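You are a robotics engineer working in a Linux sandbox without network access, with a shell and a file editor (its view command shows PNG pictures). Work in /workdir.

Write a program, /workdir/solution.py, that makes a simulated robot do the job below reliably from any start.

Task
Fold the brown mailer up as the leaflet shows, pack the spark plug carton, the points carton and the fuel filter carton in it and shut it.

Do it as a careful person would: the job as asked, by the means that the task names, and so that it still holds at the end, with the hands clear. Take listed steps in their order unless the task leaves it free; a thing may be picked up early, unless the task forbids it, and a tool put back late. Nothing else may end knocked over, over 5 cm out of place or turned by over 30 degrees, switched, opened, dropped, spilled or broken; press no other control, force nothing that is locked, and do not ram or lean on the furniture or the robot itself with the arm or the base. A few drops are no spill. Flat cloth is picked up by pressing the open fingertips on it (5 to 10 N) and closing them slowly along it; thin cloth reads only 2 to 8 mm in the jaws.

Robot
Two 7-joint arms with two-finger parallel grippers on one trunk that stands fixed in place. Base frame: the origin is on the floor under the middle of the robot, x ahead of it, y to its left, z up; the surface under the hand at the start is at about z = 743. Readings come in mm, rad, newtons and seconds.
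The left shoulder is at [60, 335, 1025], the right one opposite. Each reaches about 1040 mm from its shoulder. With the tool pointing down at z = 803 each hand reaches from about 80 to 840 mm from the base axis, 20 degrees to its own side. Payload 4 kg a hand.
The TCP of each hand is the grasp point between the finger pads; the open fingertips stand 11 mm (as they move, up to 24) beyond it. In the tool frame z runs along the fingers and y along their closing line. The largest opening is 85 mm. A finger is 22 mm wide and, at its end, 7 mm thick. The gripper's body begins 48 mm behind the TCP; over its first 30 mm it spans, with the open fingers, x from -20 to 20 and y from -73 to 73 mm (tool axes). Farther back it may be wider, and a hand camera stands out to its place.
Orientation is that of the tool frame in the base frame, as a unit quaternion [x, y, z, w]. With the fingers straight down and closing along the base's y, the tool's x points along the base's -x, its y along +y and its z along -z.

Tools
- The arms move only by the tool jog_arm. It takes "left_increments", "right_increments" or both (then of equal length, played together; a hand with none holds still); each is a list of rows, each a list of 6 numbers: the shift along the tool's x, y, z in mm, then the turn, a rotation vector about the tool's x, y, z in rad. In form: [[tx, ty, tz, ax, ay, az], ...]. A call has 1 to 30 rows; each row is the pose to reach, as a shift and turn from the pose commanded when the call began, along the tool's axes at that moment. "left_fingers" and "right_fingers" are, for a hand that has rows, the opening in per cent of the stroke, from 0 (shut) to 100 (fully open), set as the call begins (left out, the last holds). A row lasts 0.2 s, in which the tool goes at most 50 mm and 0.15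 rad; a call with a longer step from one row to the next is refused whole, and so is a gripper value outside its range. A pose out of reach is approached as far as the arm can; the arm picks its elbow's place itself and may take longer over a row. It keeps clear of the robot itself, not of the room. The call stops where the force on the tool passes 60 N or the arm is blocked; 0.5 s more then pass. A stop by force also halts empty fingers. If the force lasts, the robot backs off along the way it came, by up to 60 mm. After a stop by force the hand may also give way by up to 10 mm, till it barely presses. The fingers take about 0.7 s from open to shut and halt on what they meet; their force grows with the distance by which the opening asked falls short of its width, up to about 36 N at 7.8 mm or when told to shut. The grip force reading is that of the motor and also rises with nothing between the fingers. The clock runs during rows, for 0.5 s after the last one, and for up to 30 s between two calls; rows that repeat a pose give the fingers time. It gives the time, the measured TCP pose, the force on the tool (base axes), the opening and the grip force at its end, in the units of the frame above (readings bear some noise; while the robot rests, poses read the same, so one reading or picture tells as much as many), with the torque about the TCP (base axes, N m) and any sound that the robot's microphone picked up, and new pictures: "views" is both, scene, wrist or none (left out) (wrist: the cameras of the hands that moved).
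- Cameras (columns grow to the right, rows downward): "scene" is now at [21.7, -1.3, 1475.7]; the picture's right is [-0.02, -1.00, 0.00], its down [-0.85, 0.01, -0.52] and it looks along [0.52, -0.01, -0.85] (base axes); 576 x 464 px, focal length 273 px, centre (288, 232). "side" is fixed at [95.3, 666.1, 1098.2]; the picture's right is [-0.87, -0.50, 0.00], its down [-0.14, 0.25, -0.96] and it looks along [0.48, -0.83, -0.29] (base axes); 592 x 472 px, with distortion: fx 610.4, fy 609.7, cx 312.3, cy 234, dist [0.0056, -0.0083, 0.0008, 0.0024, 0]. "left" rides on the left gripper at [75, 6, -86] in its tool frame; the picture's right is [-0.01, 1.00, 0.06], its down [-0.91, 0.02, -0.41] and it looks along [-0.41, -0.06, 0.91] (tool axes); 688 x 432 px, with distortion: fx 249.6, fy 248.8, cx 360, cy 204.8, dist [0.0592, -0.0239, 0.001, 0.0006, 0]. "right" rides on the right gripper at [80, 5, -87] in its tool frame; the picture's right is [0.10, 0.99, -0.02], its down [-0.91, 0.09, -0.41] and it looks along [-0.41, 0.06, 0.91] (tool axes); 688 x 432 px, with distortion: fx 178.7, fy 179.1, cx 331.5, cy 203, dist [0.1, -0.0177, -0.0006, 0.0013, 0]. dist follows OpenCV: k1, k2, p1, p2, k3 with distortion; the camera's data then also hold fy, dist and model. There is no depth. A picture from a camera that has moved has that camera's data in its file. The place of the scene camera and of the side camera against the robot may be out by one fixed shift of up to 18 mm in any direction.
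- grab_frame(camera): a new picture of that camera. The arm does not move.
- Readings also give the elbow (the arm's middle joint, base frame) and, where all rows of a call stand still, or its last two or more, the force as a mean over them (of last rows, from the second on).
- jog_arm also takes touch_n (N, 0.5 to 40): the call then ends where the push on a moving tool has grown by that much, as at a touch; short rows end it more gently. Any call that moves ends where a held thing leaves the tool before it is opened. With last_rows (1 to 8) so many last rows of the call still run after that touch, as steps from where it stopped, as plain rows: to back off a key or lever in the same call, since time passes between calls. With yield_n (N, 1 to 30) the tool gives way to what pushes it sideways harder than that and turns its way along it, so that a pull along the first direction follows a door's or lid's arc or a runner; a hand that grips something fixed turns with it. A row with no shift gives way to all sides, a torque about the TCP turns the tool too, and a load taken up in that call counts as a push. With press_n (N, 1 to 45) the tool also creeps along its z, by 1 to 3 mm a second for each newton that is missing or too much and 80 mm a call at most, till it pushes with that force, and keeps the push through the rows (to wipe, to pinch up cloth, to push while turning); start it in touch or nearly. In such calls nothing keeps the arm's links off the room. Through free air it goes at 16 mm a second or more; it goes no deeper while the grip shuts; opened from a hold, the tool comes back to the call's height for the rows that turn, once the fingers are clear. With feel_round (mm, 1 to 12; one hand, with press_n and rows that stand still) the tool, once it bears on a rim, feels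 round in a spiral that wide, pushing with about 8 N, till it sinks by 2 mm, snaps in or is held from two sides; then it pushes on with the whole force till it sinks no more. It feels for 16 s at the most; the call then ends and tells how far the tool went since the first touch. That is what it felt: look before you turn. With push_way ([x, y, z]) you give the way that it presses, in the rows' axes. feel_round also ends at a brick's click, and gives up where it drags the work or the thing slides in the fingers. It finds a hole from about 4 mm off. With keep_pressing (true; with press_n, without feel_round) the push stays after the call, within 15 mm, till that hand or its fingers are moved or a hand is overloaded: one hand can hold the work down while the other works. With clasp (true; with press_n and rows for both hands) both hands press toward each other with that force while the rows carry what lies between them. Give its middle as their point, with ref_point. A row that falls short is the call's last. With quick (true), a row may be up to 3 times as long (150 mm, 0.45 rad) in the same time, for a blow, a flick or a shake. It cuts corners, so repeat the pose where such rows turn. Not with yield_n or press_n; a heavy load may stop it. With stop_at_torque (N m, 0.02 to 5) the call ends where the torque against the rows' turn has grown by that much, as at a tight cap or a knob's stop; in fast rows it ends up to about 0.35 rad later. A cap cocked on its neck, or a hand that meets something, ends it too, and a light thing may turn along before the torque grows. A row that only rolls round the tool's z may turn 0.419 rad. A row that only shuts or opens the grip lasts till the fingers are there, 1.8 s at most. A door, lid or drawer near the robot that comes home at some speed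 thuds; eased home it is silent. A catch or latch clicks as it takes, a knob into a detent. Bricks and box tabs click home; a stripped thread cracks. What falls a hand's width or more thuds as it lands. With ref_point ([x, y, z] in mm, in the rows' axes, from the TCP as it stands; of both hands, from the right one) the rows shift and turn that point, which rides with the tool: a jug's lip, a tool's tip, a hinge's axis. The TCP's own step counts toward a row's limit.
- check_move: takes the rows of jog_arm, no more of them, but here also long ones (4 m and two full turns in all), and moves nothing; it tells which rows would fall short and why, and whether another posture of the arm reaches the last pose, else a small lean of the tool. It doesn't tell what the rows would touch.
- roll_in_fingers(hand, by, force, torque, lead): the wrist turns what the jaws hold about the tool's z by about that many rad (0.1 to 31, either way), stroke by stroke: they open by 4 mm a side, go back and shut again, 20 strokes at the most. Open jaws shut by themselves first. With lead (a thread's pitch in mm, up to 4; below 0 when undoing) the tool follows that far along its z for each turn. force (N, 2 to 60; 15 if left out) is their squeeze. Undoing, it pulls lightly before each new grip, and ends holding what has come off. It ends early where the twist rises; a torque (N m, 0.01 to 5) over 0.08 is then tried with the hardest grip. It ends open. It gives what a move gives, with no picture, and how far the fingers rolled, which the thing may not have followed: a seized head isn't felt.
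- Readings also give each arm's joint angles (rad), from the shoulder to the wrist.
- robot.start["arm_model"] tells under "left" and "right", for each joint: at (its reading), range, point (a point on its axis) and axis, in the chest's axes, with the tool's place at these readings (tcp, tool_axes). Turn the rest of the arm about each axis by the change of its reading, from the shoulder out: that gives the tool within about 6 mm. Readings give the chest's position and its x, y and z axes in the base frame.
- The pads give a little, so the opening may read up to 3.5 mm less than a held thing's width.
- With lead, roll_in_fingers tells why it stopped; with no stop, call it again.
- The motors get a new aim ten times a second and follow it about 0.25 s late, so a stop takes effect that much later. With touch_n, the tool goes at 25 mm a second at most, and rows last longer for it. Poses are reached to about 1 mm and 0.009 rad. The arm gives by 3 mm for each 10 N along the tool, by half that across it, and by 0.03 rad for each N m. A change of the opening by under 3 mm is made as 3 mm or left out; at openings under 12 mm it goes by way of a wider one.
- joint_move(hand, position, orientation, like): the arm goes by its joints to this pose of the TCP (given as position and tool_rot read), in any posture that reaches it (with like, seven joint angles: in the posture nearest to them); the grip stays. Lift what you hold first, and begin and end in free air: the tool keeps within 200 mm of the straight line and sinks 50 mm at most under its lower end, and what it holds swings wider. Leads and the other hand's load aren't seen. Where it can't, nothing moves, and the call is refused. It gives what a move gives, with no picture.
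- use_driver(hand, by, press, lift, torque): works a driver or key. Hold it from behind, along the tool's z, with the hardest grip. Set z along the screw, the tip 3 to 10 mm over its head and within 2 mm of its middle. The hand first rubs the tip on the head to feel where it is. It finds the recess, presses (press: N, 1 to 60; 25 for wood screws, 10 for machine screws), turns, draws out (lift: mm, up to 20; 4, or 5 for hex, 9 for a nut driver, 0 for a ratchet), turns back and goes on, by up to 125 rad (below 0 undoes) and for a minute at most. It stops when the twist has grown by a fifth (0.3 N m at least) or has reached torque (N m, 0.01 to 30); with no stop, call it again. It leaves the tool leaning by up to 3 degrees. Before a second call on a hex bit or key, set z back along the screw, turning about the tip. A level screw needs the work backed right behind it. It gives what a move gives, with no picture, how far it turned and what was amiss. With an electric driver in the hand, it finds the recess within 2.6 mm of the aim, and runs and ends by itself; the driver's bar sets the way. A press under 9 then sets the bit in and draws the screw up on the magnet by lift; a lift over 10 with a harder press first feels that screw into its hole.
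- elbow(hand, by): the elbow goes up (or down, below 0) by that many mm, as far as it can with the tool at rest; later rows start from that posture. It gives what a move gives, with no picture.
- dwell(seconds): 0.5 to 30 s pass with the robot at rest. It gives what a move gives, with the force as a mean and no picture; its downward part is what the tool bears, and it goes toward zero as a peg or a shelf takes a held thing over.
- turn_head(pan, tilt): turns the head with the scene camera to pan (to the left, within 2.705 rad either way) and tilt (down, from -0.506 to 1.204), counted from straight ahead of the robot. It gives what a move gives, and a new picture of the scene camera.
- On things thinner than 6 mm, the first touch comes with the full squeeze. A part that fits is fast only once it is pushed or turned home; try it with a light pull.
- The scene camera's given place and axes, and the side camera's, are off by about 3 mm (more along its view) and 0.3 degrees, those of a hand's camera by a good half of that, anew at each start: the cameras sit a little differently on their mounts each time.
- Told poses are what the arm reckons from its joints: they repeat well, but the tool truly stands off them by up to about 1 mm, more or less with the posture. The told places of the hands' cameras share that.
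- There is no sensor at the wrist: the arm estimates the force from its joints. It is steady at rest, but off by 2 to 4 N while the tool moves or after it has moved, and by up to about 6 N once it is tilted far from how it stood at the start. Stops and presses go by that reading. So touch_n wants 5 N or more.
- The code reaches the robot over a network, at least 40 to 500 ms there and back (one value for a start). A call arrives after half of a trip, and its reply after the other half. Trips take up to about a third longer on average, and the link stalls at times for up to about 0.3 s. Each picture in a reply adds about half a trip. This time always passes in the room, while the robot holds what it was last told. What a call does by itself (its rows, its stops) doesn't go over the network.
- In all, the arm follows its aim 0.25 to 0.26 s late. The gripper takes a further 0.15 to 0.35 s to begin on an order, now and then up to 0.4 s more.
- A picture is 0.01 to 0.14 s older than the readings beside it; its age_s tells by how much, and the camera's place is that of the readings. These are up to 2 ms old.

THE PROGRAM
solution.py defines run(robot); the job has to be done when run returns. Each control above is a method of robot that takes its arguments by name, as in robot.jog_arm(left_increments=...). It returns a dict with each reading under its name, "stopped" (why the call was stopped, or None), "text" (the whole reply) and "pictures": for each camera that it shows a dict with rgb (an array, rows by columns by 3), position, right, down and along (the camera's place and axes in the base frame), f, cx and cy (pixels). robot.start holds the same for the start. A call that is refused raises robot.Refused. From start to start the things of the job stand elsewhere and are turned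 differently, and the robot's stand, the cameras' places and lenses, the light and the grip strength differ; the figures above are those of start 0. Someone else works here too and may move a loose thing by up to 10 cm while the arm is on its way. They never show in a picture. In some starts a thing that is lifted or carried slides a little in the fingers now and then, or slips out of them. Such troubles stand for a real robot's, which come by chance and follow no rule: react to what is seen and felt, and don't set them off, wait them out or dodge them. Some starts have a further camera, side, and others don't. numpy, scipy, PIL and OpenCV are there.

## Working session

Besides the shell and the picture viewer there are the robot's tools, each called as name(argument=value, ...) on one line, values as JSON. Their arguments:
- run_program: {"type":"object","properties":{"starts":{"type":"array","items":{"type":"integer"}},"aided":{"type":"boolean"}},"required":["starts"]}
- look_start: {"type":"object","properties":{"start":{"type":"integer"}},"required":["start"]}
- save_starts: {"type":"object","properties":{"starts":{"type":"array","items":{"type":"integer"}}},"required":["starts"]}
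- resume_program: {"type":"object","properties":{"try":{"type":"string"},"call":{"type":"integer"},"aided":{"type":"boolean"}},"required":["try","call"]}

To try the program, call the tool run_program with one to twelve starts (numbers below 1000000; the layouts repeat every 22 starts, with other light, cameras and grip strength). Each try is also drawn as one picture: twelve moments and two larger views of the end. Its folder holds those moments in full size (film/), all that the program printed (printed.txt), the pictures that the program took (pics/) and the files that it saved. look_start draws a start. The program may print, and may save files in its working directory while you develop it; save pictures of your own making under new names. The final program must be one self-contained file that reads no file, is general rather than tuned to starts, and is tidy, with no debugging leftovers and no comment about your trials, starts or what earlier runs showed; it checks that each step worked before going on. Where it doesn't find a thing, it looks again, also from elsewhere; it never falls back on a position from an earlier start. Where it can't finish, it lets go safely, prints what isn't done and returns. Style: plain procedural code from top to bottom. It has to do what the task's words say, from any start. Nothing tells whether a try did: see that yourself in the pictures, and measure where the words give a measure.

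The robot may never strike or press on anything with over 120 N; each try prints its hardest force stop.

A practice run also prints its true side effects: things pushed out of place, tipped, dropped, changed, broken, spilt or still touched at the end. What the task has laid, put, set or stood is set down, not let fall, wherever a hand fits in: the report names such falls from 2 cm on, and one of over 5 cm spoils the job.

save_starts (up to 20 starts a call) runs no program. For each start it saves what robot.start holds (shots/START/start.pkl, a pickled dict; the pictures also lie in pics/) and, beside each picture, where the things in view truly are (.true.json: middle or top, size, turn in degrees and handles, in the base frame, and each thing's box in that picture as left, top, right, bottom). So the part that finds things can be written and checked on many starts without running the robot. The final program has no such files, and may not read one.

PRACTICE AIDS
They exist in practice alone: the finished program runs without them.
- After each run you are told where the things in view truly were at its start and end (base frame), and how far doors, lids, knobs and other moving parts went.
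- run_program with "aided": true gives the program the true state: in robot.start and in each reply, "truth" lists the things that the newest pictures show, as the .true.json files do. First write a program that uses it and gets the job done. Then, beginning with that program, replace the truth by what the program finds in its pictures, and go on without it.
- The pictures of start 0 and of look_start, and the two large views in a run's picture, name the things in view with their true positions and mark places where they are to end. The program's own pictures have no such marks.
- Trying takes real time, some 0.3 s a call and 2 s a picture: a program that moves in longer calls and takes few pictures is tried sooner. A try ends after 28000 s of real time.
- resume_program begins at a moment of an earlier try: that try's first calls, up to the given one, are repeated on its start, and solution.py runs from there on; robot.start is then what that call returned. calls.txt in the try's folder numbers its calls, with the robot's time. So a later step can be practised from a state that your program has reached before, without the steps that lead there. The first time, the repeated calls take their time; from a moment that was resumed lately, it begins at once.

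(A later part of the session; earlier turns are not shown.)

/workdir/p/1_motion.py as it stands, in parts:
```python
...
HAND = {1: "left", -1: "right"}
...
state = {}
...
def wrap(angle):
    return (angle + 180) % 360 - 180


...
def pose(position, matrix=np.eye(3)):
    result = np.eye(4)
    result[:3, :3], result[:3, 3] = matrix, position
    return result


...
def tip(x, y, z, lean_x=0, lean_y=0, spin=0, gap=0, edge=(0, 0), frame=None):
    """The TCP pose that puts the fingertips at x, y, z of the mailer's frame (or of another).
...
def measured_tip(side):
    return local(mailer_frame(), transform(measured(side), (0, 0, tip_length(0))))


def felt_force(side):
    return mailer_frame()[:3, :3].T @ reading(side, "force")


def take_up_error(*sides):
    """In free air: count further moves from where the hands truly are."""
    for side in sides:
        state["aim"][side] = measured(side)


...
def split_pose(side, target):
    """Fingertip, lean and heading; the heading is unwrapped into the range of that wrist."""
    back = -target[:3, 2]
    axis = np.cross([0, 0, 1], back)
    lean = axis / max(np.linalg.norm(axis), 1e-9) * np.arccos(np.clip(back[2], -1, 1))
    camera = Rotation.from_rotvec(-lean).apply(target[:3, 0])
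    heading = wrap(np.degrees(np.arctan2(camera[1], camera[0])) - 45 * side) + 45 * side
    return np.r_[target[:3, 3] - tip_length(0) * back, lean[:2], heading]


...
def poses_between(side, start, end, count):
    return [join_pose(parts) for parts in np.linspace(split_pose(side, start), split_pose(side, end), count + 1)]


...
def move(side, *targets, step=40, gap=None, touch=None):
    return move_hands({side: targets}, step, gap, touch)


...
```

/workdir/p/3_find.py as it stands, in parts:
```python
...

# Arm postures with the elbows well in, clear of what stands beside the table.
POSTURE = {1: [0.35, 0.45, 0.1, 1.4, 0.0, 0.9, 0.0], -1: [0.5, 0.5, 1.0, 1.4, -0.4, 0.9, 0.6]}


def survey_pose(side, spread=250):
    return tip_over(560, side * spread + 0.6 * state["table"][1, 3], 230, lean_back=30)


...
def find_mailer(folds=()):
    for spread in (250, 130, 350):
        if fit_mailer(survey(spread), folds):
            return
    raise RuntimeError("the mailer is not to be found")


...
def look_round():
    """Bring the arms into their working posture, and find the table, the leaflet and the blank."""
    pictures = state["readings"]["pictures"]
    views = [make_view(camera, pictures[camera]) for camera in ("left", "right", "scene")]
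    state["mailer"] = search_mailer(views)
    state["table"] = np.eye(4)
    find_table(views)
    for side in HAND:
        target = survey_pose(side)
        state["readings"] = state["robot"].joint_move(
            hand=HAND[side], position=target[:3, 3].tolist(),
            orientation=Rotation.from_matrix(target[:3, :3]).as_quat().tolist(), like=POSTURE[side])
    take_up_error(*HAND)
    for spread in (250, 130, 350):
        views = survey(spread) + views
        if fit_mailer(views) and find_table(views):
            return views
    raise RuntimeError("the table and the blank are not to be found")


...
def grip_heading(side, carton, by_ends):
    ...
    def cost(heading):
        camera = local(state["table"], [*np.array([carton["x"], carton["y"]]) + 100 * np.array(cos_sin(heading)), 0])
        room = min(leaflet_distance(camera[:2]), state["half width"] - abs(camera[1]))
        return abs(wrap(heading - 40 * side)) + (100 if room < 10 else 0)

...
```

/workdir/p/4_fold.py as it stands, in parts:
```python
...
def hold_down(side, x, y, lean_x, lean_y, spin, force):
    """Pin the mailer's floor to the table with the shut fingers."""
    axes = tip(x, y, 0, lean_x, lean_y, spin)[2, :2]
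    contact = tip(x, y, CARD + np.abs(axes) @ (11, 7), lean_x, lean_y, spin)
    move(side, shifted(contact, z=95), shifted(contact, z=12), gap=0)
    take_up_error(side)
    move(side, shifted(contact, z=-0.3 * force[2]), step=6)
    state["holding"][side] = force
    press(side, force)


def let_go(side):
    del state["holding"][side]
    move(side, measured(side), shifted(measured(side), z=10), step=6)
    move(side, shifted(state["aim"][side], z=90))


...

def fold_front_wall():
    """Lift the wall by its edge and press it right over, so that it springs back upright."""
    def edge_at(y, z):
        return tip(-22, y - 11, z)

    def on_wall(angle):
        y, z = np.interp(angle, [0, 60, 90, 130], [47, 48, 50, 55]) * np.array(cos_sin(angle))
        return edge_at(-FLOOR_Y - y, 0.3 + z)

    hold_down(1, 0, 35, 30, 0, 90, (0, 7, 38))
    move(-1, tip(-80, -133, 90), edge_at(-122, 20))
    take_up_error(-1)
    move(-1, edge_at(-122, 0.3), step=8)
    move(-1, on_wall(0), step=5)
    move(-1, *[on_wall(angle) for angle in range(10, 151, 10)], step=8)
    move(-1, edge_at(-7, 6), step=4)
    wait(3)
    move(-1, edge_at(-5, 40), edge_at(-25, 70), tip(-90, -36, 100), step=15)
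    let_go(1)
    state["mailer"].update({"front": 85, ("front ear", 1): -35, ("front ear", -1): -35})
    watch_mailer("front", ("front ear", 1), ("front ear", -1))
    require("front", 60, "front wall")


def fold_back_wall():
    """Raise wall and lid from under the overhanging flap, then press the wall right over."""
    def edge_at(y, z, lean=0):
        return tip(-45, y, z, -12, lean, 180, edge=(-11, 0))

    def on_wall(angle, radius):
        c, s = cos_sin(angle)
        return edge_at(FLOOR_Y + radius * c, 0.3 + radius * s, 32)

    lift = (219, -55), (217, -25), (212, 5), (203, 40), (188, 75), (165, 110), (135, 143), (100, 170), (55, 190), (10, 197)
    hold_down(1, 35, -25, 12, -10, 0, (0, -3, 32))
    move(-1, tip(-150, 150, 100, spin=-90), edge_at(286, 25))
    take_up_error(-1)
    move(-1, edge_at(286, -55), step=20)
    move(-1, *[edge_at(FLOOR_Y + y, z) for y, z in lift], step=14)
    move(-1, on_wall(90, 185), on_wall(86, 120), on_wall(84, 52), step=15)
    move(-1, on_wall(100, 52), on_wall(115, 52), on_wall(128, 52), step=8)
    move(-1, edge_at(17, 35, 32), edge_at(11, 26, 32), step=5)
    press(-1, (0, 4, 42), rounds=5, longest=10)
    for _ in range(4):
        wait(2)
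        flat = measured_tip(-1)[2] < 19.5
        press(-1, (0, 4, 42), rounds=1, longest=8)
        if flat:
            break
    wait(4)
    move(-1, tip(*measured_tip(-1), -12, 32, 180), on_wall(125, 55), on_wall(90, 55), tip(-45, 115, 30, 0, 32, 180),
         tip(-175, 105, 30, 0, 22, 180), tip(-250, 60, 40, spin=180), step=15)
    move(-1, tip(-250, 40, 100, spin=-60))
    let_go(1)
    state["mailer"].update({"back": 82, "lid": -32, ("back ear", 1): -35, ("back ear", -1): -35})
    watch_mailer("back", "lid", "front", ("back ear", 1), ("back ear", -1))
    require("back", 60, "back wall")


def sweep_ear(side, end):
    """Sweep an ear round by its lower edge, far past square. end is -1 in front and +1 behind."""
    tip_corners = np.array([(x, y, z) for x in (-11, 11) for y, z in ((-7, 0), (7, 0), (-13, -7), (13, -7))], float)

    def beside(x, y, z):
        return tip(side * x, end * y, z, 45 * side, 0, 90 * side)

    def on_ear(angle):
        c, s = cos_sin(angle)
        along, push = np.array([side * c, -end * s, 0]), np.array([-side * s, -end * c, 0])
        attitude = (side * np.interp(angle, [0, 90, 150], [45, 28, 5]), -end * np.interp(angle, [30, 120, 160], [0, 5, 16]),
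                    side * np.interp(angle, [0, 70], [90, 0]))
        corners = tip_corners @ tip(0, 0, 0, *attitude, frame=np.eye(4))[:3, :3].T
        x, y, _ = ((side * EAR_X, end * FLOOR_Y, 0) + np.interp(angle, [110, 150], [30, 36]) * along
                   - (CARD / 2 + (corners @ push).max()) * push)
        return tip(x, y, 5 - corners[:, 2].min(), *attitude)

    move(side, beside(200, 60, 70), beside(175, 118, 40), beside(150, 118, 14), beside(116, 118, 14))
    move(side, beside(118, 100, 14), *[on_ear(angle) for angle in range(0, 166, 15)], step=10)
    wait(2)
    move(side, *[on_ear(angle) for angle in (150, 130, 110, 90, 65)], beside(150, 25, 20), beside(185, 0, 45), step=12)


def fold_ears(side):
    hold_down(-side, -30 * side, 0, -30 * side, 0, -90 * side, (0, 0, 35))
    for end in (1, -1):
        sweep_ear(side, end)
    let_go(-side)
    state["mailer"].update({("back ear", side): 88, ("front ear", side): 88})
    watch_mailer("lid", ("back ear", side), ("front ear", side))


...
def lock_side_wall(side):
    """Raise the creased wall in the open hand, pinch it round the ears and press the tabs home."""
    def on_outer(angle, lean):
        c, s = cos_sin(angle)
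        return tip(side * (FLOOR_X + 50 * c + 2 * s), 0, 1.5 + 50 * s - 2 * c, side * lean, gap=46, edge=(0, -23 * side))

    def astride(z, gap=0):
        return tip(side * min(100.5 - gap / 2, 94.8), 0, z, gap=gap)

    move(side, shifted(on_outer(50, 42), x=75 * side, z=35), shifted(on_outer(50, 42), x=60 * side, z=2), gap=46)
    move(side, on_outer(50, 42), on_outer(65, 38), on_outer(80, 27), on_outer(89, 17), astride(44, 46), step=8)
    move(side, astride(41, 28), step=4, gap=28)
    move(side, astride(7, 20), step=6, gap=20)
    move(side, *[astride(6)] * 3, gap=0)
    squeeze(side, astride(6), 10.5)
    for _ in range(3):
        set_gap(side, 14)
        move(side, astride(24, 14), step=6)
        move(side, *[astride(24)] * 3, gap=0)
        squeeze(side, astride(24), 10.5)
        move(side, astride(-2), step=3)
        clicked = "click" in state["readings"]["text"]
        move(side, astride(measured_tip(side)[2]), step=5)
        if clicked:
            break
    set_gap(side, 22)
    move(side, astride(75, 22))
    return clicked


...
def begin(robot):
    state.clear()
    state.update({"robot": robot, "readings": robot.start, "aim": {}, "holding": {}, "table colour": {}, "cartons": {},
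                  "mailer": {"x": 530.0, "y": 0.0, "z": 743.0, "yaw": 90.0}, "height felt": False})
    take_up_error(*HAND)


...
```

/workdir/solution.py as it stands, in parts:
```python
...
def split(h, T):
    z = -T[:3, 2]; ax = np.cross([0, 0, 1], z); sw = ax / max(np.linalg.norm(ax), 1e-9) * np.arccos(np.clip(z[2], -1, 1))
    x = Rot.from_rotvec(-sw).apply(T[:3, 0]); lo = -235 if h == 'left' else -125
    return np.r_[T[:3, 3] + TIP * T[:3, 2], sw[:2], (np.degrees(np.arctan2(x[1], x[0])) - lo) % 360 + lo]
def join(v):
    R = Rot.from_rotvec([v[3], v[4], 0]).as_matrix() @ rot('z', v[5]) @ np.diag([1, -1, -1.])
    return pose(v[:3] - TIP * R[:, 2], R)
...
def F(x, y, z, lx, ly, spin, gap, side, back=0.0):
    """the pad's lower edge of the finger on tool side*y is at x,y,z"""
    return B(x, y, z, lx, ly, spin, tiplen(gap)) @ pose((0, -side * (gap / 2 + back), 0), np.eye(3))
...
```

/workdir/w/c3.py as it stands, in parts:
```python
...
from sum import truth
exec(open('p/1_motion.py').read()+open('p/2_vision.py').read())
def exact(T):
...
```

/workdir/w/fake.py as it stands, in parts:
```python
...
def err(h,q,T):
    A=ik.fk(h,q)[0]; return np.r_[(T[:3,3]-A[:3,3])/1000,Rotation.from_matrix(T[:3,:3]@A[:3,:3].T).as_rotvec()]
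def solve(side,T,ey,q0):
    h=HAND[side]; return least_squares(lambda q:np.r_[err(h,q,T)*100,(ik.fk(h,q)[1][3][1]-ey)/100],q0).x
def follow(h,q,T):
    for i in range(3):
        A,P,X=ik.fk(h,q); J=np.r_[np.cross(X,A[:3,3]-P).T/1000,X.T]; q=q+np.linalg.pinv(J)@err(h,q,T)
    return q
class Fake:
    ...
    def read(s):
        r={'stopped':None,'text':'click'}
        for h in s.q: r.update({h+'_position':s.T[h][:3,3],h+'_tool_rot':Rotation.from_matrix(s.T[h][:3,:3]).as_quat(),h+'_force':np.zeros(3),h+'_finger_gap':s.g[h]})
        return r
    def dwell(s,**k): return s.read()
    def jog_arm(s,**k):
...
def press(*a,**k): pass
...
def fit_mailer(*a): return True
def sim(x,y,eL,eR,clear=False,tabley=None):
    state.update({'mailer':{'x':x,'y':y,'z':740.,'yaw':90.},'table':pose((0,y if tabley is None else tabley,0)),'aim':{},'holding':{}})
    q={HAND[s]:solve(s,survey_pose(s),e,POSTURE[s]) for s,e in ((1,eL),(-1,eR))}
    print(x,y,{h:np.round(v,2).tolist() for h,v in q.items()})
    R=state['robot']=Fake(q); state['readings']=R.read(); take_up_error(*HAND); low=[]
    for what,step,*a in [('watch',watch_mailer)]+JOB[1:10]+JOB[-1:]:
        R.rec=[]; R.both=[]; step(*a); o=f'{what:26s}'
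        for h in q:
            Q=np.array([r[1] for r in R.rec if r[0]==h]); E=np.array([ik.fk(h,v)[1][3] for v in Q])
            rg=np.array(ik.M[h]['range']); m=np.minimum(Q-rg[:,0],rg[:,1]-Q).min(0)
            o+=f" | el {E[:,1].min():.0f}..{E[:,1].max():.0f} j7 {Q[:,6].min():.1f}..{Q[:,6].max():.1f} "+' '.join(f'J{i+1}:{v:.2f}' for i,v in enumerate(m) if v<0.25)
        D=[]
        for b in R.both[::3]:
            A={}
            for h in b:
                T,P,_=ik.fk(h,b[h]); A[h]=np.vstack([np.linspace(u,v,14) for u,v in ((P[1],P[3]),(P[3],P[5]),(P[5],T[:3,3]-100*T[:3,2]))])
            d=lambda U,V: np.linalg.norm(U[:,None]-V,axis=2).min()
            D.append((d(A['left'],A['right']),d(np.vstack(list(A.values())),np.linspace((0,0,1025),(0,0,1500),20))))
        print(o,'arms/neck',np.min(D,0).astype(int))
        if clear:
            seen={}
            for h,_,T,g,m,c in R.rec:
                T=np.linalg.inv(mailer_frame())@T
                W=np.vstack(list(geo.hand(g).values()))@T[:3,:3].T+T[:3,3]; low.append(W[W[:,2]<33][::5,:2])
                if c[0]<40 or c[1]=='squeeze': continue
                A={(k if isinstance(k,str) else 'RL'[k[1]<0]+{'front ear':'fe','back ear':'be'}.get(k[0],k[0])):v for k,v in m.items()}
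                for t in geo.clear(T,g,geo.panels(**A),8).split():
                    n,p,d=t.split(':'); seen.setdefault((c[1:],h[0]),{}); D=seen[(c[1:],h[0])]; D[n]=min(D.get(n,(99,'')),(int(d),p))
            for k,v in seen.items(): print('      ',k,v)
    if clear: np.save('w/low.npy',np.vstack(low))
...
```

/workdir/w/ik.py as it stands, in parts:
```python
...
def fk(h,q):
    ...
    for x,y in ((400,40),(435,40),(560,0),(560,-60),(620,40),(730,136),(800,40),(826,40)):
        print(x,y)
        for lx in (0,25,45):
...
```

```bash
cd /workdir && python - <<'P'
s=open('p/1_motion.py').read()
s=s.replace("- 45 * side) + 45 * side","+ 15 * side) - 15 * side")
open('p/1_motion.py','w').write(s)
s=open('p/3_find.py').read()
s=s.replace('''# Arm postures with the elbows well in, clear of what stands beside the table.
POSTURE = {1: [0.35, 0.45, 0.1, 1.4, 0.0, 0.9, 0.0], -1: [0.5, 0.5, 1.0, 1.4, -0.4, 0.9, 0.6]}
''','''ELBOW_IN = [1.05, 0.3, 1.0, 2.0, -0.4, 0.5, 0.2]  # keeps an arm off what stands beside the table
ELBOW_UP = [0.0, 0.18, -0.2, 2.0, 0.2, 0.48, -0.35]  # lets the hand turn its camera to the robot


def take_posture(side, target, posture):
    state["readings"] = state["robot"].joint_move(
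        hand=HAND[side], position=target[:3, 3].tolist(),
        orientation=Rotation.from_matrix(target[:3, :3]).as_quat().tolist(), like=posture)
    take_up_error(side)
''')
i=s.index("        target = survey_pose(side)\n"); j=s.index("    for spread in (250, 130, 350):\n        views = survey")
s=s[:i]+"        take_posture(side, survey_pose(side), ELBOW_IN)\n"+s[j:]
s=s.replace("abs(wrap(heading - 40 * side)) + (100 if room < 10 else 0)","abs(wrap(heading - 15 * side)) + (70 if room < 10 else 0)")
open('p/3_find.py','w').write(s)
s=open('p/4_fold.py').read()
i=s.index('def fold_front_wall'); j=s.index('def sweep_ear')
b=s[i:j]
b=b.replace("move(-1,","move(side,").replace("take_up_error(-1)","take_up_error(side)").replace("press(-1,","press(side,").replace("let_go(1)","let_go(-side)")
b=b.replace('''upright."""
''','''upright."""
    side = 1 if state["mailer"]["y"] > 0 else -1

''').replace('''right over."""
''','''right over."""
    side = -1 if state["mailer"]["y"] > 0 else 1

''')
b=b.replace("tip(-22, y","tip(22 * side, y").replace("hold_down(1, 0, 35, 30, 0, 90,","hold_down(-side, 0, 35, -30 * side, 0, -90 * side,").replace("tip(-80, -133","tip(80 * side, -133").replace("tip(-90, -36","tip(90 * side, -36")
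b=b.replace("tip(-45, y, z, -12, lean","tip(45 * side, y, z, 12 * side, lean").replace("    hold_down(1, 35, -25, 12, -10,","    move(side, survey_pose(side))\n    take_posture(side, survey_pose(side), ELBOW_UP)\n    hold_down(-side, -35 * side, -25, -12 * side, -10,")
b=b.replace("tip(-150, 150, 100, spin=-90)","tip(150 * side, 150, 100, spin=-90 * side)").replace("measured_tip(-1), -12,","measured_tip(side), 12 * side,").replace("measured_tip(-1)","measured_tip(side)")
b=b.replace("""on_wall(90, 55), tip(-45, 115, 30, 0, 32, 180),
         tip(-175, 105, 30, 0, 22, 180), tip(-250, 60, 40, spin=180), step=15)
    move(side, tip(-250, 40, 100, spin=-60))
""","""on_wall(90, 55),
         tip(45 * side, 115, 30, 0, 32, 180), tip(175 * side, 105, 30, 0, 22, -175 * side),
         tip(250 * side, 60, 45, spin=-165 * side), step=15)
    move(side, tip(250 * side, -20, 180, spin=-120 * side), survey_pose(side))
    take_posture(side, survey_pose(side), ELBOW_IN)
""")
s=s[:i]+b+s[j:]
open('p/4_fold.py','w').write(s)
s=open('w/fake.py').read()
s=s.replace("    def dwell(","""    def joint_move(s,hand,position,orientation,like):
        s.T[hand]=pose(position,Rotation.from_quat(orientation).as_matrix()); q=np.array(like); A=ik.fk(hand,q)[0]
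        for T in poses_between(1,A,s.T[hand],10): q=follow(hand,q,T)
        s.q[hand]=q; return s.read()
    def dwell(""")
s=s.replace("def sim(x,y,eL,eR,","def sim(x,y,").replace("{HAND[s]:solve(s,survey_pose(s),e,POSTURE[s]) for s,e in ((1,eL),(-1,eR))}","{h:np.array(ELBOW_IN) for h in HAND.values()}").replace("print(x,y,{h:np.round(v,2).tolist() for h,v in q.items()})","print(x,y)").replace("low=[]\n","low=[]\n    for s in HAND: take_posture(s,survey_pose(s),ELBOW_IN)\n")
open('w/fake.py','w').write(s)
P
python w/fake.py "sim(530,10,True); sim(530,-90,tabley=-140); sim(560,90,tabley=110)"
```

```text
530 10
watch                      | el 174..212 j7 0.2..0.2  | el -204..-163 j7 0.1..0.2  arms/neck [379 244]
fold the front wall        | el 55..173 j7 -0.2..0.2  | el -160..-85 j7 -1.0..0.1  arms/neck [104 232]
fold the back wall         | el 111..171 j7 0.0..0.2  | el -325..-36 j7 -2.5..1.2 J4:0.12 J5:0.22 arms/neck [187 112]
       (('hold_down', 791), 'l') {'front': (8, 'inner+')}
fold the first ears        | el 113..168 j7 -1.0..0.2  | el -277..-50 j7 -0.8..0.9  arms/neck [171 234]
       (('sweep_ear', 893), 'r') {'table': (6, 'pad+')}
fold the other ears        | el 56..286 j7 -0.7..0.9  | el -159..-104 j7 -1.0..0.1  arms/neck [171 237]
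       (('sweep_ear', 893), 'l') {'table': (6, 'pad+')}
fold the first side wall   | el 38..316 j7 -1.4..1.0  | el -156..-97 j7 -1.0..0.2  arms/neck [147 232]
       (('crease_side_wall', 926), 'l') {'table': (3, 'pad+')}
       (('lock_side_wall', 946), 'l') {'table': (6, 'pad+'), 'floor': (3, 'pad+'), 'Rfe': (0, 'knuckle-'), 'Rbe': (0, 'knuckle-'), 'Router': (3, 'pad-')}
       (('lock_side_wall', 949), 'l') {'table': (6, 'pad+'), 'floor': (3, 'pad+'), 'Rfe': (3, 'pad-'), 'Rbe': (3, 'pad-'), 'Router': (3, 'pad-')}
       (('lock_side_wall', 951), 'l') {'Rfe': (0, 'pad-'), 'Rbe': (0, 'pad-')}
       (('lock_side_wall', 958), 'l') {'table': (-2, 'pad+'), 'floor': (0, 'pad+'), 'Rfe': (7, 'pad-'), 'Rbe': (7, 'pad-'), 'Router': (0, 'pad-')}
       (('lock_side_wall', 959), 'l') {'Rfe': (5, 'pad-'), 'Rbe': (5, 'pad-')}
fold the other side wall   | el 108..167 j7 -1.0..0.2  | el -303..-32 j7 -1.4..1.0  arms/neck [154 228]
       (('crease_side_wall', 926), 'r') {'table': (3, 'pad+')}
       (('lock_side_wall', 946), 'r') {'table': (6, 'pad+'), 'floor': (3, 'pad+'), 'Lfe': (0, 'pad+'), 'Lbe': (0, 'pad+'), 'Louter': (3, 'pad+')}
       (('lock_side_wall', 949), 'r') {'table': (6, 'pad+'), 'floor': (3, 'pad-'), 'Lfe': (3, 'pad+'), 'Lbe': (3, 'pad+'), 'Louter': (3, 'pad+')}
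       (('lock_side_wall', 951), 'r') {'Lfe': (0, 'pad+'), 'Lbe': (0, 'pad+')}
       (('lock_side_wall', 958), 'r') {'table': (-2, 'pad+'), 'floor': (0, 'pad-'), 'Lfe': (7, 'pad+'), 'Lbe': (7, 'pad+'), 'Louter': (0, 'pad+')}
       (('lock_side_wall', 959), 'r') {'Lfe': (5, 'pad+'), 'Lbe': (5, 'pad+')}
fold the first wing        | el 52..334 j7 -1.2..2.1  | el -160..-99 j7 -0.0..0.1  arms/neck [193 114]
       (('hold_down', 791), 'r') {'Ltop': (6, 'outer+'), 'Linner': (6, 'outer+')}
       (('fold_wing', 1006), 'l') {'Rwing': (0, 'back+'), 'tuck': (0, 'inner+')}
       (('fold_wing', 1012), 'l') {'lid': (7, 'knuckle+'), 'Rwing': (7, 'knuckle+'), 'tuck': (8, 'outer+')}
fold the other wing        | el 105..166 j7 0.0..0.2  | el -334..-47 j7 -1.3..2.0  arms/neck [183 106]
       (('hold_down', 791), 'l') {'Rtop': (6, 'outer-'), 'Rinner': (6, 'outer-')}
       (('fold_wing', 1006), 'r') {'Lwing': (0, 'back-'), 'tuck': (0, 'inner-')}
       (('fold_wing', 1012), 'r') {'lid': (7, 'knuckle-'), 'Lwing': (7, 'knuckle-'), 'tuck': (8, 'outer-')}
fold the tuck flap         | el 105..166 j7 0.0..0.2  | el -254..-73 j7 -1.8..0.1  arms/neck [168 152]
       (('hold_down', 791), 'l') {'Rtop': (6, 'outer-'), 'Rinner': (6, 'outer-')}
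       (('fold_tuck', 1042), 'r') {'tuck': (0, 'pad+'), 'lid': (6, 'pad-')}
shut the lid               | el 111..166 j7 -1.1..0.2  | el -301..-66 j7 -1.8..-0.1 J4:0.22 arms/neck [175 138]
       (('shut_lid', 1103), 'r') {'tuck': (6, 'outer-')}
530 -90
watch                      | el 120..158 j7 -0.1..-0.0  | el -250..-213 j7 0.4..0.5  arms/neck [373 197]
fold the front wall        | el 48..118 j7 -1.2..-0.1  | el -212..-88 j7 0.0..0.4  arms/neck [104 195]
fold the back wall         | el 117..383 j7 -0.9..1.9  | el -210..-148 j7 0.2..0.4  arms/neck [167 197]
fold the first ears        | el 66..118 j7 -1.2..-0.1  | el -338..-110 j7 -0.7..1.0  arms/neck [171 195]
fold the other ears        | el 7..228 j7 -0.9..0.7  | el -200..-150 j7 -0.8..0.5  arms/neck [171 195]
fold the first side wall   | el 11..262 j7 -1.6..0.9  | el -196..-142 j7 -0.8..0.5  arms/neck [157 197]
fold the other side wall   | el 63..118 j7 -1.2..-0.1  | el -356..-61 j7 -1.2..1.1  arms/neck [129 195]
fold the first wing        | el 16..289 j7 -1.5..1.7  | el -204..-140 j7 0.2..0.4  arms/neck [149  74]
fold the other wing        | el 63..110 j7 -0.2..-0.0  | el -340..-86 j7 -1.0..2.4 J4:0.21 arms/neck [205 161]
fold the tuck flap         | el 63..111 j7 -0.2..-0.0  | el -381..-227 j7 -2.8..0.3 J4:0.14 J7:0.25 arms/neck [182 188]
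shut the lid               | el 63..110 j7 -1.3..-0.0  | el -399..-270 j7 -2.4..-0.6 J4:0.15 arms/neck [179 188]
560 90
watch                      | el 205..241 j7 0.4..0.4  | el -162..-115 j7 -0.0..0.0  arms/neck [367 213]
fold the front wall        | el 91..204 j7 -0.0..0.4  | el -112..-54 j7 -1.3..-0.0  arms/neck [104 211]
fold the back wall         | el 154..202 j7 0.2..0.4  | el -388..-115 j7 -0.8..2.0  arms/neck [169 207]
fold the first ears        | el 161..199 j7 -0.9..0.4  | el -236..-12 j7 -1.0..0.7  arms/neck [171 213]
fold the other ears        | el 105..342 j7 -0.8..1.0  | el -113..-73 j7 -1.2..-0.0  arms/neck [171 218]
fold the first side wall   | el 67..358 j7 -1.2..1.0  | el -109..-67 j7 -1.3..-0.0  arms/neck [138 213]
fold the other side wall   | el 152..194 j7 -0.9..0.5  | el -255..-14 j7 -1.6..0.9  arms/neck [169 208]
fold the first wing        | el 79..336 j7 -1.0..2.4  | el -108..-74 j7 -0.2..-0.0  arms/neck [205 177]
fold the other wing        | el 149..200 j7 0.2..0.4  | el -275..-11 j7 -1.5..1.8  arms/neck [156  98]
fold the tuck flap         | el 149..200 j7 0.2..0.4  | el -166..-27 j7 -1.9..-0.0 J6:0.12 arms/neck [155  47]
shut the lid               | el 158..199 j7 -1.0..0.4  | el -409..-1 j7 -3.4..-0.2 J2:0.13 J4:-2.27 J6:-0.46 J7:-0.39 arms/neck [146  62]
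```

```bash
cd /workdir && python w/fake.py "
state.update({'mailer':{'x':530,'y':30,'z':740.,'yaw':90.}})
for e in (-290,-320): print(np.round(solve(-1,tip(-170,170,120,spin=160),e,[-0.3,0.2,-0.5,2.2,0,0.7,2.4]),2))
" && cat > w/dev.py <<'P'


# ======== dev hooks
import pickle, base64, sys, traceback, time
LOG = open('log.txt', 'w'); SUM = open('sum.txt', 'w'); D = {'n': 0, 'T': {}, 'seen': {}, 'ext': []}
def log(*a): print(*a, file=LOG, flush=True)
def say(*a): log('##', *a); print(*a, file=SUM, flush=True)
def fmt(v): return ','.join(str(int(round(x))) for x in v)
def short(n):
    for a, b in {'left ': 'L', 'right ': 'R', 'brown mailer ': '', ' wall': '', 'wall ': '', 'front ear': 'fe', 'back ear': 'be', 'lid wing': 'wing', ' flap': ''}.items(): n = n.replace(a, b)
    return n
def key(k): return k if isinstance(k, str) else 'RL'[k[1] < 0] + {'front ear': 'fe', 'back ear': 'be'}.get(k[0], k[0])
def changes(r):
    out = []
    for t in r.get('truth', []):
        n = short(t['name']); D['T'][n] = t
        if 'now' in t:
            if abs(t['now'] - D['seen'].get(n, 0)) > 1.5: D['seen'][n] = t['now']; out.append(f"{n}={t['now']:.0f}")
        elif 'centre' in t:
            v = np.r_[t['centre'], t['yaw'], t['tilt']]
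            if np.abs(v - D['seen'].get(n, 0)).max() > 1.5: D['seen'][n] = v; out.append(f"{n[:1] if n[0] != 'b' else ''}[{fmt(v)}]")
    return ' '.join(out)
class Proxy:
    def __init__(s, r): s.r = r; s.start = r.start; s.Refused = r.Refused; changes(r.start)
    def __getattr__(s, name):
        def call(**k):
            r = getattr(s.r, name)(**k); D['n'] += 1; keep = state['readings']
            f = sys._getframe(1)
            while f.f_code.co_name in ('move', 'move_hands', 'set_gap', 'wait', '<listcomp>', 'look'): f = f.f_back
            o = f"{D['n']} {f.f_code.co_name[:9]}:{f.f_lineno}"
            if name != 'grab_frame':
                state['readings'] = r
                for sd, h in HAND.items():
                    if h + '_increments' in k or name != 'jog_arm':
                        o += f" {h[0]}({fmt(measured_tip(sd))}) F({fmt(felt_force(sd))})" + (f" g{r[h+'_finger_gap']:.0f}/{r[h+'_grasp_force']:.0f}" if r[h + '_finger_gap'] > 1 else '')
                        q = np.array(r[h + '_joint angles']); rg = np.array(RANGE); m = np.minimum(q - rg[:, 0], rg[:, 1] - q)
                        o += ''.join(f' J{i+1}={q[i]:.2f}' for i in range(7) if m[i] < 0.15) + (f" EL{r[h+'_elbow'][1]:.0f}" if abs(r[h + '_elbow'][1]) > 370 else '')
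                        D['ext'].append((sd, r[h + '_elbow'][1], m))
                state['readings'] = keep
                o += ' ' + ' | '.join(l for l in r['text'].split('\n') if not l.startswith(('t:', 'left_', 'right_', 'chest', 'head', 'left joints', 'right joints', 'stops so far'))).replace('the force on the tool changed by as much as was asked; the commanded pose now lies on the row\'s line, as far along as the tool got', 'TOUCH').replace('the held thing left the tool; the commanded pose is now the measured one', 'LEFT')[:200]
            c = changes(r)
            if name != 'grab_frame' or c: log(o, c)
            return r
        return call
RANGE = [[-3.054, 3.054], [-2.199, 2.199], [-3.054, 3.054], [0.035, 2.531], [-3.054, 3.054], [-2.042, 2.042], [-3.054, 3.054]]
_fit = fit_mailer
def fit_mailer(views, folds=(), *a, **k):
    before = dict(state['mailer']); ok = _fit(views, folds, *a, **k); m = state['mailer']; t = D['T'].get('brown mailer')
    FITS.append((D['n'], before, folds, dict(m), {n: dict(v) for n, v in D['T'].items()}, dict(state['table colour'])))
    pickle.dump(FITS, open('fits.pkl', 'wb'))
    o = ('' if ok else 'NOFIT ')
    if t: o += f"err({m['x']-t['centre'][0]:.1f},{m['y']-t['centre'][1]:.1f},{m['z']-t['foot_top_z'][0]:.1f},{wrap(m['yaw']-t['yaw']):.1f}) " + ' '.join(f"{key(f)}={m[f]:.0f}/{D['T'].get(key(f), {}).get('now', 999):.0f}" for f in folds)
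    else: o += f"at({m['x']:.1f},{m['y']:.1f},{m['z']:.1f},{m['yaw']:.1f}) " + ' '.join(f"{key(f)}={m[f]:.0f}" for f in folds)
    log('   fit', o); D['fit'] = o
    return ok
FITS = []
_mc = measure_carton
def measure_carton(side, name, *a, **k):
    c = _mc(side, name, *a, **k); t = D['T'].get(name + ' carton')
    if c and t: log('   carton', name, f"err({c['x']-t['centre'][0]:.1f},{c['y']-t['centre'][1]:.1f},{(c['yaw']-t['yaw']+90)%180-90:.1f}) size {c['length']:.1f},{c['width']:.1f} / {t['size']}")
    else: log('   carton', name, c and {k: round(float(v), 1) for k, v in c.items()})
    return c
def snap(*cams):
    for c in cams:
        try: state['robot'].grab_frame(camera=c)
        except Exception: pass
def run(robot):
    begin(Proxy(robot)); first = 0
    if RESUME:
        first, D['n'], saved = pickle.loads(base64.b64decode(RESUME)); state.update(saved)
    for number, (what, step, *arguments) in list(enumerate(JOB))[first:LAST]:
        pickle.dump((number, D['n'], {k: v for k, v in state.items() if k not in ('robot', 'readings')}), open(f'step{number}.pkl', 'wb'))
        n0 = D['n']; D['ext'] = []; D['fit'] = ''; bad = ''; log('-----', number, what)
        try: step(*arguments)
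        except Exception as e:
            bad = 'FAILED ' + (str(e)[:150] if isinstance(e, (RuntimeError, robot.Refused)) else traceback.format_exc()[-600:]); snap('side', 'scene')
        o = ''
        for sd in HAND:
            E = [e for e in D['ext'] if e[0] == sd]
            if E:
                m = np.min([e[2] for e in E], 0); el = max(sd * e[1] for e in E)
                o += (f" {HAND[sd][0]}EL{el:.0f}" if el > 370 else '') + ''.join(f" {HAND[sd][0]}J{i+1}:{v:.2f}" for i, v in enumerate(m) if v < 0.12)
        say(f"{number}@{n0}", what.replace('fold the ', '')[:16] + o, D['fit'], bad)
        if bad: break
P
cat > w/d.py <<'P'
# d.py [last] [run step] : dev build
import sys,glob,base64,pickle
a=sys.argv[1:]; last=int(a[0]) if a else 99; res=None
if len(a)>1:
    d=glob.glob(f'/workdir/runs/{int(a[1]):03d}_*')[0]; b=open(f'{d}/step{a[2]}.pkl','rb').read(); res=base64.b64encode(b).decode(); print(d.split('/')[-1],'call',pickle.loads(b)[1])
s=''.join(open(f).read() for f in sorted(glob.glob('/workdir/p/*.py')))
open('/workdir/solution.py','w').write(s+open('/workdir/w/dev.py').read()+f'RESUME={res!r}\nLAST={last}\n')
P
cat > w/s.sh <<'P'
# s.sh n : summaries of the last n runs
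for d in $(ls -d /workdir/runs/* | tail -${1:-1}); do echo "== $(basename $d)"; cat $d/sum.txt; done
P
cat > w/g.sh <<'P'
# g.sh run step : log of that step
awk "/^-----/{p=(\$2==$2)} p" /workdir/runs/$(printf %03d $1)_*/log.txt
P
```

```text
[ 0.32  0.36 -0.32  2.04  0.16  0.77  2.07]
[ 0.1   0.41 -0.6   2.03  0.32  0.79  1.9 ]
```

```bash
cd /workdir && python - <<'P'
s=open('p/3_find.py').read()
s=s.replace("[0.0, 0.18, -0.2, 2.0, 0.2, 0.48, -0.35]","[0.25, 0.38, -0.4, 2.04, 0.2, 0.78, 2.0]").replace("[1.05, 0.3, 1.0, 2.0, -0.4, 0.5, 0.2]","[0.98, 0.27, 0.92, 2.0, -0.33, 0.48, 0.12]")
open('p/3_find.py','w').write(s)
s=open('p/4_fold.py').read()
s=s.replace("    move(side, survey_pose(side))\n    take_posture(side, survey_pose(side), ELBOW_UP)\n","    take_posture(side, tip(170 * side, 170, 130, spin=-160 * side), ELBOW_UP)\n")
s=s.replace("tip(150 * side, 150, 100, spin=-90 * side), edge_at(286, 25)","edge_at(286, 25)").replace("spin=-120 * side), survey_pose(side))","spin=-120 * side))")
open('p/4_fold.py','w').write(s)
P
python w/d.py
```

```text
(no output)
```

run_program(starts=[0,4], aided=true)

```text
start 0: the program ran to its end; ended at 194 s after 117 calls; force stops 0; side effects: none; picture: runs/055_start0/film.png
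truly, at the start (base frame, mm): brown mailer middle [449.0, 13.0, 744.0], turned -101.0 degrees; spark plug carton middle [552.0, -216.0, 755.0], turned -108.0 degrees; brown mailer inside top [452.0, 12.0, 746.0], turned -101.0 degrees; points carton middle [614.0, -400.0, 755.0], turned -70.0 degrees; fuel filter carton middle [613.0, 245.0, 755.0], turned -86.0 degrees; brown mailer left wall top middle [480.0, 170.0, 744.0], turned to 0.0 degrees (shut 90.0, open 0.0); brown mailer left outer wall middle [474.0, 138.0, 744.0], turned to -0.0 degrees (shut 90.0, open 0.0); brown mailer left back ear middle [555.0, 114.0, 744.0], turned to 0.0 degrees (shut 90.0, open 0.0); brown mailer left inner wall middle [486.0, 201.0, 744.0], turned to 0.0 degrees (shut 90.0, open 0.0); brown mailer left front ear middle [390.0, 147.0, 744.0], turned to -0.0 degrees (shut 90.0, open 0.0); brown mailer left lid wing middle [637.0, 86.0, 744.0], turned to 0.0 degrees (shut 90.0, open 0.0); brown mailer back wall middle [533.0, -4.0, 744.0], turned to -0.0 degrees (shut 90.0, open 0.0); brown mailer right inner wall middle [411.0, -175.0, 744.0], turned to 0.0 degrees (shut 90.0, open 0.0); brown mailer lid middle [615.0, -20.0, 744.0], turned to -0.0 degrees (shut 90.0, open 0.0); brown mailer front wall middle [365.0, 30.0, 744.0], turned to 0.0 degrees (shut 90.0, open 0.0); brown mailer right wall top middle [417.0, -144.0, 744.0], turned to 0.0 degrees (shut 90.0, open 0.0)
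truly, at the end (base frame, mm): brown mailer middle [531.0, -4.0, 744.0], turned 92.0 degrees; spark plug carton middle [437.0, -370.0, 755.0], turned -108.0 degrees; brown mailer inside top [527.0, -5.0, 746.0], turned 92.0 degrees; points carton middle [619.0, -402.0, 755.0], turned -70.0 degrees; fuel filter carton middle [623.0, 355.0, 755.0], turned -86.0 degrees; brown mailer left inner wall middle [539.0, -196.0, 744.0], turned to 0.0 degrees (shut 90.0, open 0.0); brown mailer right inner wall middle [524.0, 187.0, 745.0], turned to 0.1 degrees (shut 90.0, open 0.0); brown mailer left wall top middle [538.0, -164.0, 744.0], turned to -0.0 degrees (shut 90.0, open 0.0); brown mailer right wall top middle [525.0, 155.0, 744.0], turned to 0.4 degrees (shut 90.0, open 0.0); brown mailer left outer wall middle [537.0, -132.0, 744.0], turned to 0.0 degrees (shut 90.0, open 0.0); brown mailer right outer wall middle [526.0, 123.0, 744.0], turned to 0.0 degrees (shut 90.0, open 0.0); brown mailer right back ear middle [442.0, 112.0, 744.0], turned to 0.1 degrees (shut 90.0, open 0.0); brown mailer left back ear middle [452.0, -128.0, 744.0], turned to 0.0 degrees (shut 90.0, open 0.0); brown mailer left front ear middle [620.0, -121.0, 744.0], turned to 0.1 degrees (shut 90.0, open 0.0); brown mailer right front ear middle [611.0, 119.0, 744.0], turned to 0.0 degrees (shut 90.0, open 0.0); brown mailer right lid wing middle [357.0, 97.0, 744.0], turned to 0.1 degrees (shut 90.0, open 0.0)
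truly, parts that move: brown mailer left wall top turns from 90 (shut) to 0 (open) degrees: 0 at the start, 0 to 0 on the way, -0 at the end; brown mailer left outer wall turns from 90 (shut) to 0 (open) degrees: -0 at the start, -0 to -0 on the way, 0 at the end; brown mailer left back ear turns from 90 (shut) to 0 (open) degrees: 0 at the start, 0 to 0.1 on the way, 0 at the end; brown mailer left inner wall turns from 90 (shut) to 0 (open) degrees: 0 at the start, 0 to 0 on the way, 0 at the end; brown mailer left front ear turns from 90 (shut) to 0 (open) degrees: -0 at the start, -0 to 0.1 on the way, 0.1 at the end; brown mailer left lid wing turns from 90 (shut) to 0 (open) degrees: 0 at the start, 0 to 0.1 on the way, 0.1 at the end; brown mailer back wall turns from 90 (shut) to 0 (open) degrees: -0 at the start, -0 to -0 on the way, 0 at the end; brown mailer right inner wall turns from 90 (shut) to 0 (open) degrees: 0 at the start, 0 to 0.1 on the way, 0.1 at the end

start 4: the program ran to its end; ended at 632 s after 345 calls; force stops 0; side effects: pk plug carton is still touched; picture: runs/055_start4/film.png
truly, at the start (base frame, mm): brown mailer middle [565.0, 68.0, 737.0], turned 99.0 degrees; spark plug carton middle [593.0, -357.0, 748.0], turned 99.0 degrees; brown mailer inside top [561.0, 67.0, 739.0], turned 99.0 degrees; points carton middle [671.0, 442.0, 748.0], turned 66.0 degrees; fuel filter carton middle [680.0, -217.0, 748.0], turned -134.0 degrees; brown mailer right wall top middle [540.0, 225.0, 737.0], turned to 0.0 degrees (shut 90.0, open 0.0); brown mailer right inner wall middle [535.0, 257.0, 737.0], turned to 0.0 degrees (shut 90.0, open 0.0); brown mailer right back ear middle [463.0, 173.0, 737.0],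 turned to 0.0 degrees (shut 90.0, open 0.0); brown mailer right outer wall middle [545.0, 193.0, 737.0], turned to -0.0 degrees (shut 90.0, open 0.0); brown mailer left inner wall middle [595.0, -122.0, 737.0], turned to 0.0 degrees (shut 90.0, open 0.0); brown mailer right lid wing middle [380.0, 148.0, 737.0], turned to 0.0 degrees (shut 90.0, open 0.0); brown mailer right front ear middle [629.0, 199.0, 737.0], turned to -0.0 degrees (shut 90.0, open 0.0); brown mailer left wall top middle [590.0, -90.0, 737.0], turned to 0.0 degrees (shut 90.0, open 0.0); brown mailer back wall middle [480.0, 54.0, 737.0], turned to -0.0 degrees (shut 90.0, open 0.0); brown mailer left outer wall middle [585.0, -58.0, 737.0], turned to -0.0 degrees (shut 90.0, open 0.0); brown mailer lid middle [397.0, 41.0, 737.0], turned to -0.0 degrees (shut 90.0, open 0.0)
truly, at the end (base frame, mm): brown mailer middle [528.0, 33.0, 737.0], turned 97.0 degrees; spark plug carton middle [565.0, -168.0, 849.0], turned 6.0 degrees; brown mailer inside top [524.0, 32.0, 739.0], turned 97.0 degrees; points carton middle [671.0, 442.0, 748.0], turned 66.0 degrees; fuel filter carton middle [740.0, -236.0, 748.0], turned -134.0 degrees; brown mailer right lid wing middle [424.0, 129.0, 838.0], turned to -1.2 degrees (shut 90.0, open 0.0); brown mailer left wall top middle [539.0, -62.0, 795.0], turned to 94.1 degrees (shut 90.0, open 0.0); brown mailer left outer wall middle [540.0, -65.0, 767.0], turned to 89.5 degrees (shut 90.0, open 0.0); brown mailer right wall top middle [517.0, 127.0, 795.0], turned to 92.6 degrees (shut 90.0, open 0.0); brown mailer left lid wing middle [464.0, -60.0, 852.0], turned to 97.6 degrees (shut 90.0, open 0.0); brown mailer left front ear middle [571.0, -58.0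, 765.0], turned to 89.5 degrees (shut 90.0, open 0.0); brown mailer left inner wall middle [539.0, -58.0, 766.0], turned to 85.2 degrees (shut 90.0, open 0.0); brown mailer left back ear middle [508.0, -66.0, 765.0], turned to 89.5 degrees (shut 90.0, open 0.0); brown mailer right outer wall middle [516.0, 130.0, 767.0], turned to 89.5 degrees (shut 90.0, open 0.0); brown mailer right back ear middle [485.0, 123.0, 765.0], turned to 89.5 degrees (shut 90.0, open 0.0); brown mailer right inner wall middle [517.0, 123.0, 766.0], turned to 86.7 degrees (shut 90.0, open 0.0)
truly, parts that move: brown mailer right wall top turns from 90 (shut) to 0 (open) degrees: 0 at the start, 0 to 94 on the way, 92.6 at the end; brown mailer right inner wall turns from 90 (shut) to 0 (open) degrees: 0 at the start, 0 to 108.5 on the way, 86.7 at the end; brown mailer right back ear turns from 90 (shut) to 0 (open) degrees: 0 at the start, -77.4 to 158.7 on the way, 89.5 at the end; brown mailer right outer wall turns from 90 (shut) to 0 (open) degrees: -0 at the start, -0 to 90.4 on the way, 89.5 at the end; brown mailer left inner wall turns from 90 (shut) to 0 (open) degrees: 0 at the start, 0 to 110.4 on the way, 85.2 at the end; brown mailer right lid wing turns from 90 (shut) to 0 (open) degrees: 0 at the start, -1.2 to 0.2 on the way, -1.2 at the end; brown mailer right front ear turns from 90 (shut) to 0 (open) degrees: -0 at the start, -77.3 to 167.6 on the way, 89.5 at the end; brown mailer left wall top turns from 90 (shut) to 0 (open) degrees: 0 at the start, 0 to 98.2 on the way, 94.1 at the end
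```

```bash
cd /workdir && sh w/s.sh 2
```

```text
== 055_start0
0@0 lay the blank re rEL435 err(0.0,-0.5,-0.1,0.6)  
1@99 front wall err(0.0,-0.5,-0.1,0.4) front=36/0 Rfe=-12/0 Lfe=-9/0 FAILED the front wall doesn't stay folded
== 055_start4
0@0 lay the blank re rEL458 err(1.5,-0.5,-0.2,0.0)  
1@63 front wall err(2.5,-1.5,-0.2,0.0) front=92/92 Rfe=-40/-42 Lfe=-43/-42 
2@79 back wall err(2.0,-2.5,-0.2,-0.2) back=93/91 lid=-19/-38 front=92/92 Rbe=-42/-44 Lbe=-48/-44 
3@107 first ears NOFIT err(3.5,-2.5,-0.2,-0.2) lid=-60/-38 Lbe=96/91 Lfe=88/92 
4@132 other ears NOFIT err(4.5,-0.5,-0.2,0.0) lid=-61/-38 Rbe=68/89 Rfe=88/94 
5@156 first side wall err(2.0,-2.5,-0.2,-0.4) lid=-41/-38 Router=87/90 
6@195 other side wall err(2.0,-3.0,-0.2,-0.8) lid=-11/-38 Louter=91/90 
7@238 first wing lEL414 err(2.0,-2.0,-0.2,-0.2) lid=-20/-44 Rwing=148/-1 
8@264 other wing rEL373 err(2.0,-1.5,-0.2,-0.4) lid=-18/-26 Lwing=113/98 
9@290 tuck flap NOFIT err(4.5,-3.0,-0.2,-1.0) lid=-27/-39 tuck=45/63 
10@316 pack the spark p rEL398 NOFIT err(4.5,-3.0,-0.2,-1.0) lid=-27/-39 FAILED the mailer is not to be found
```

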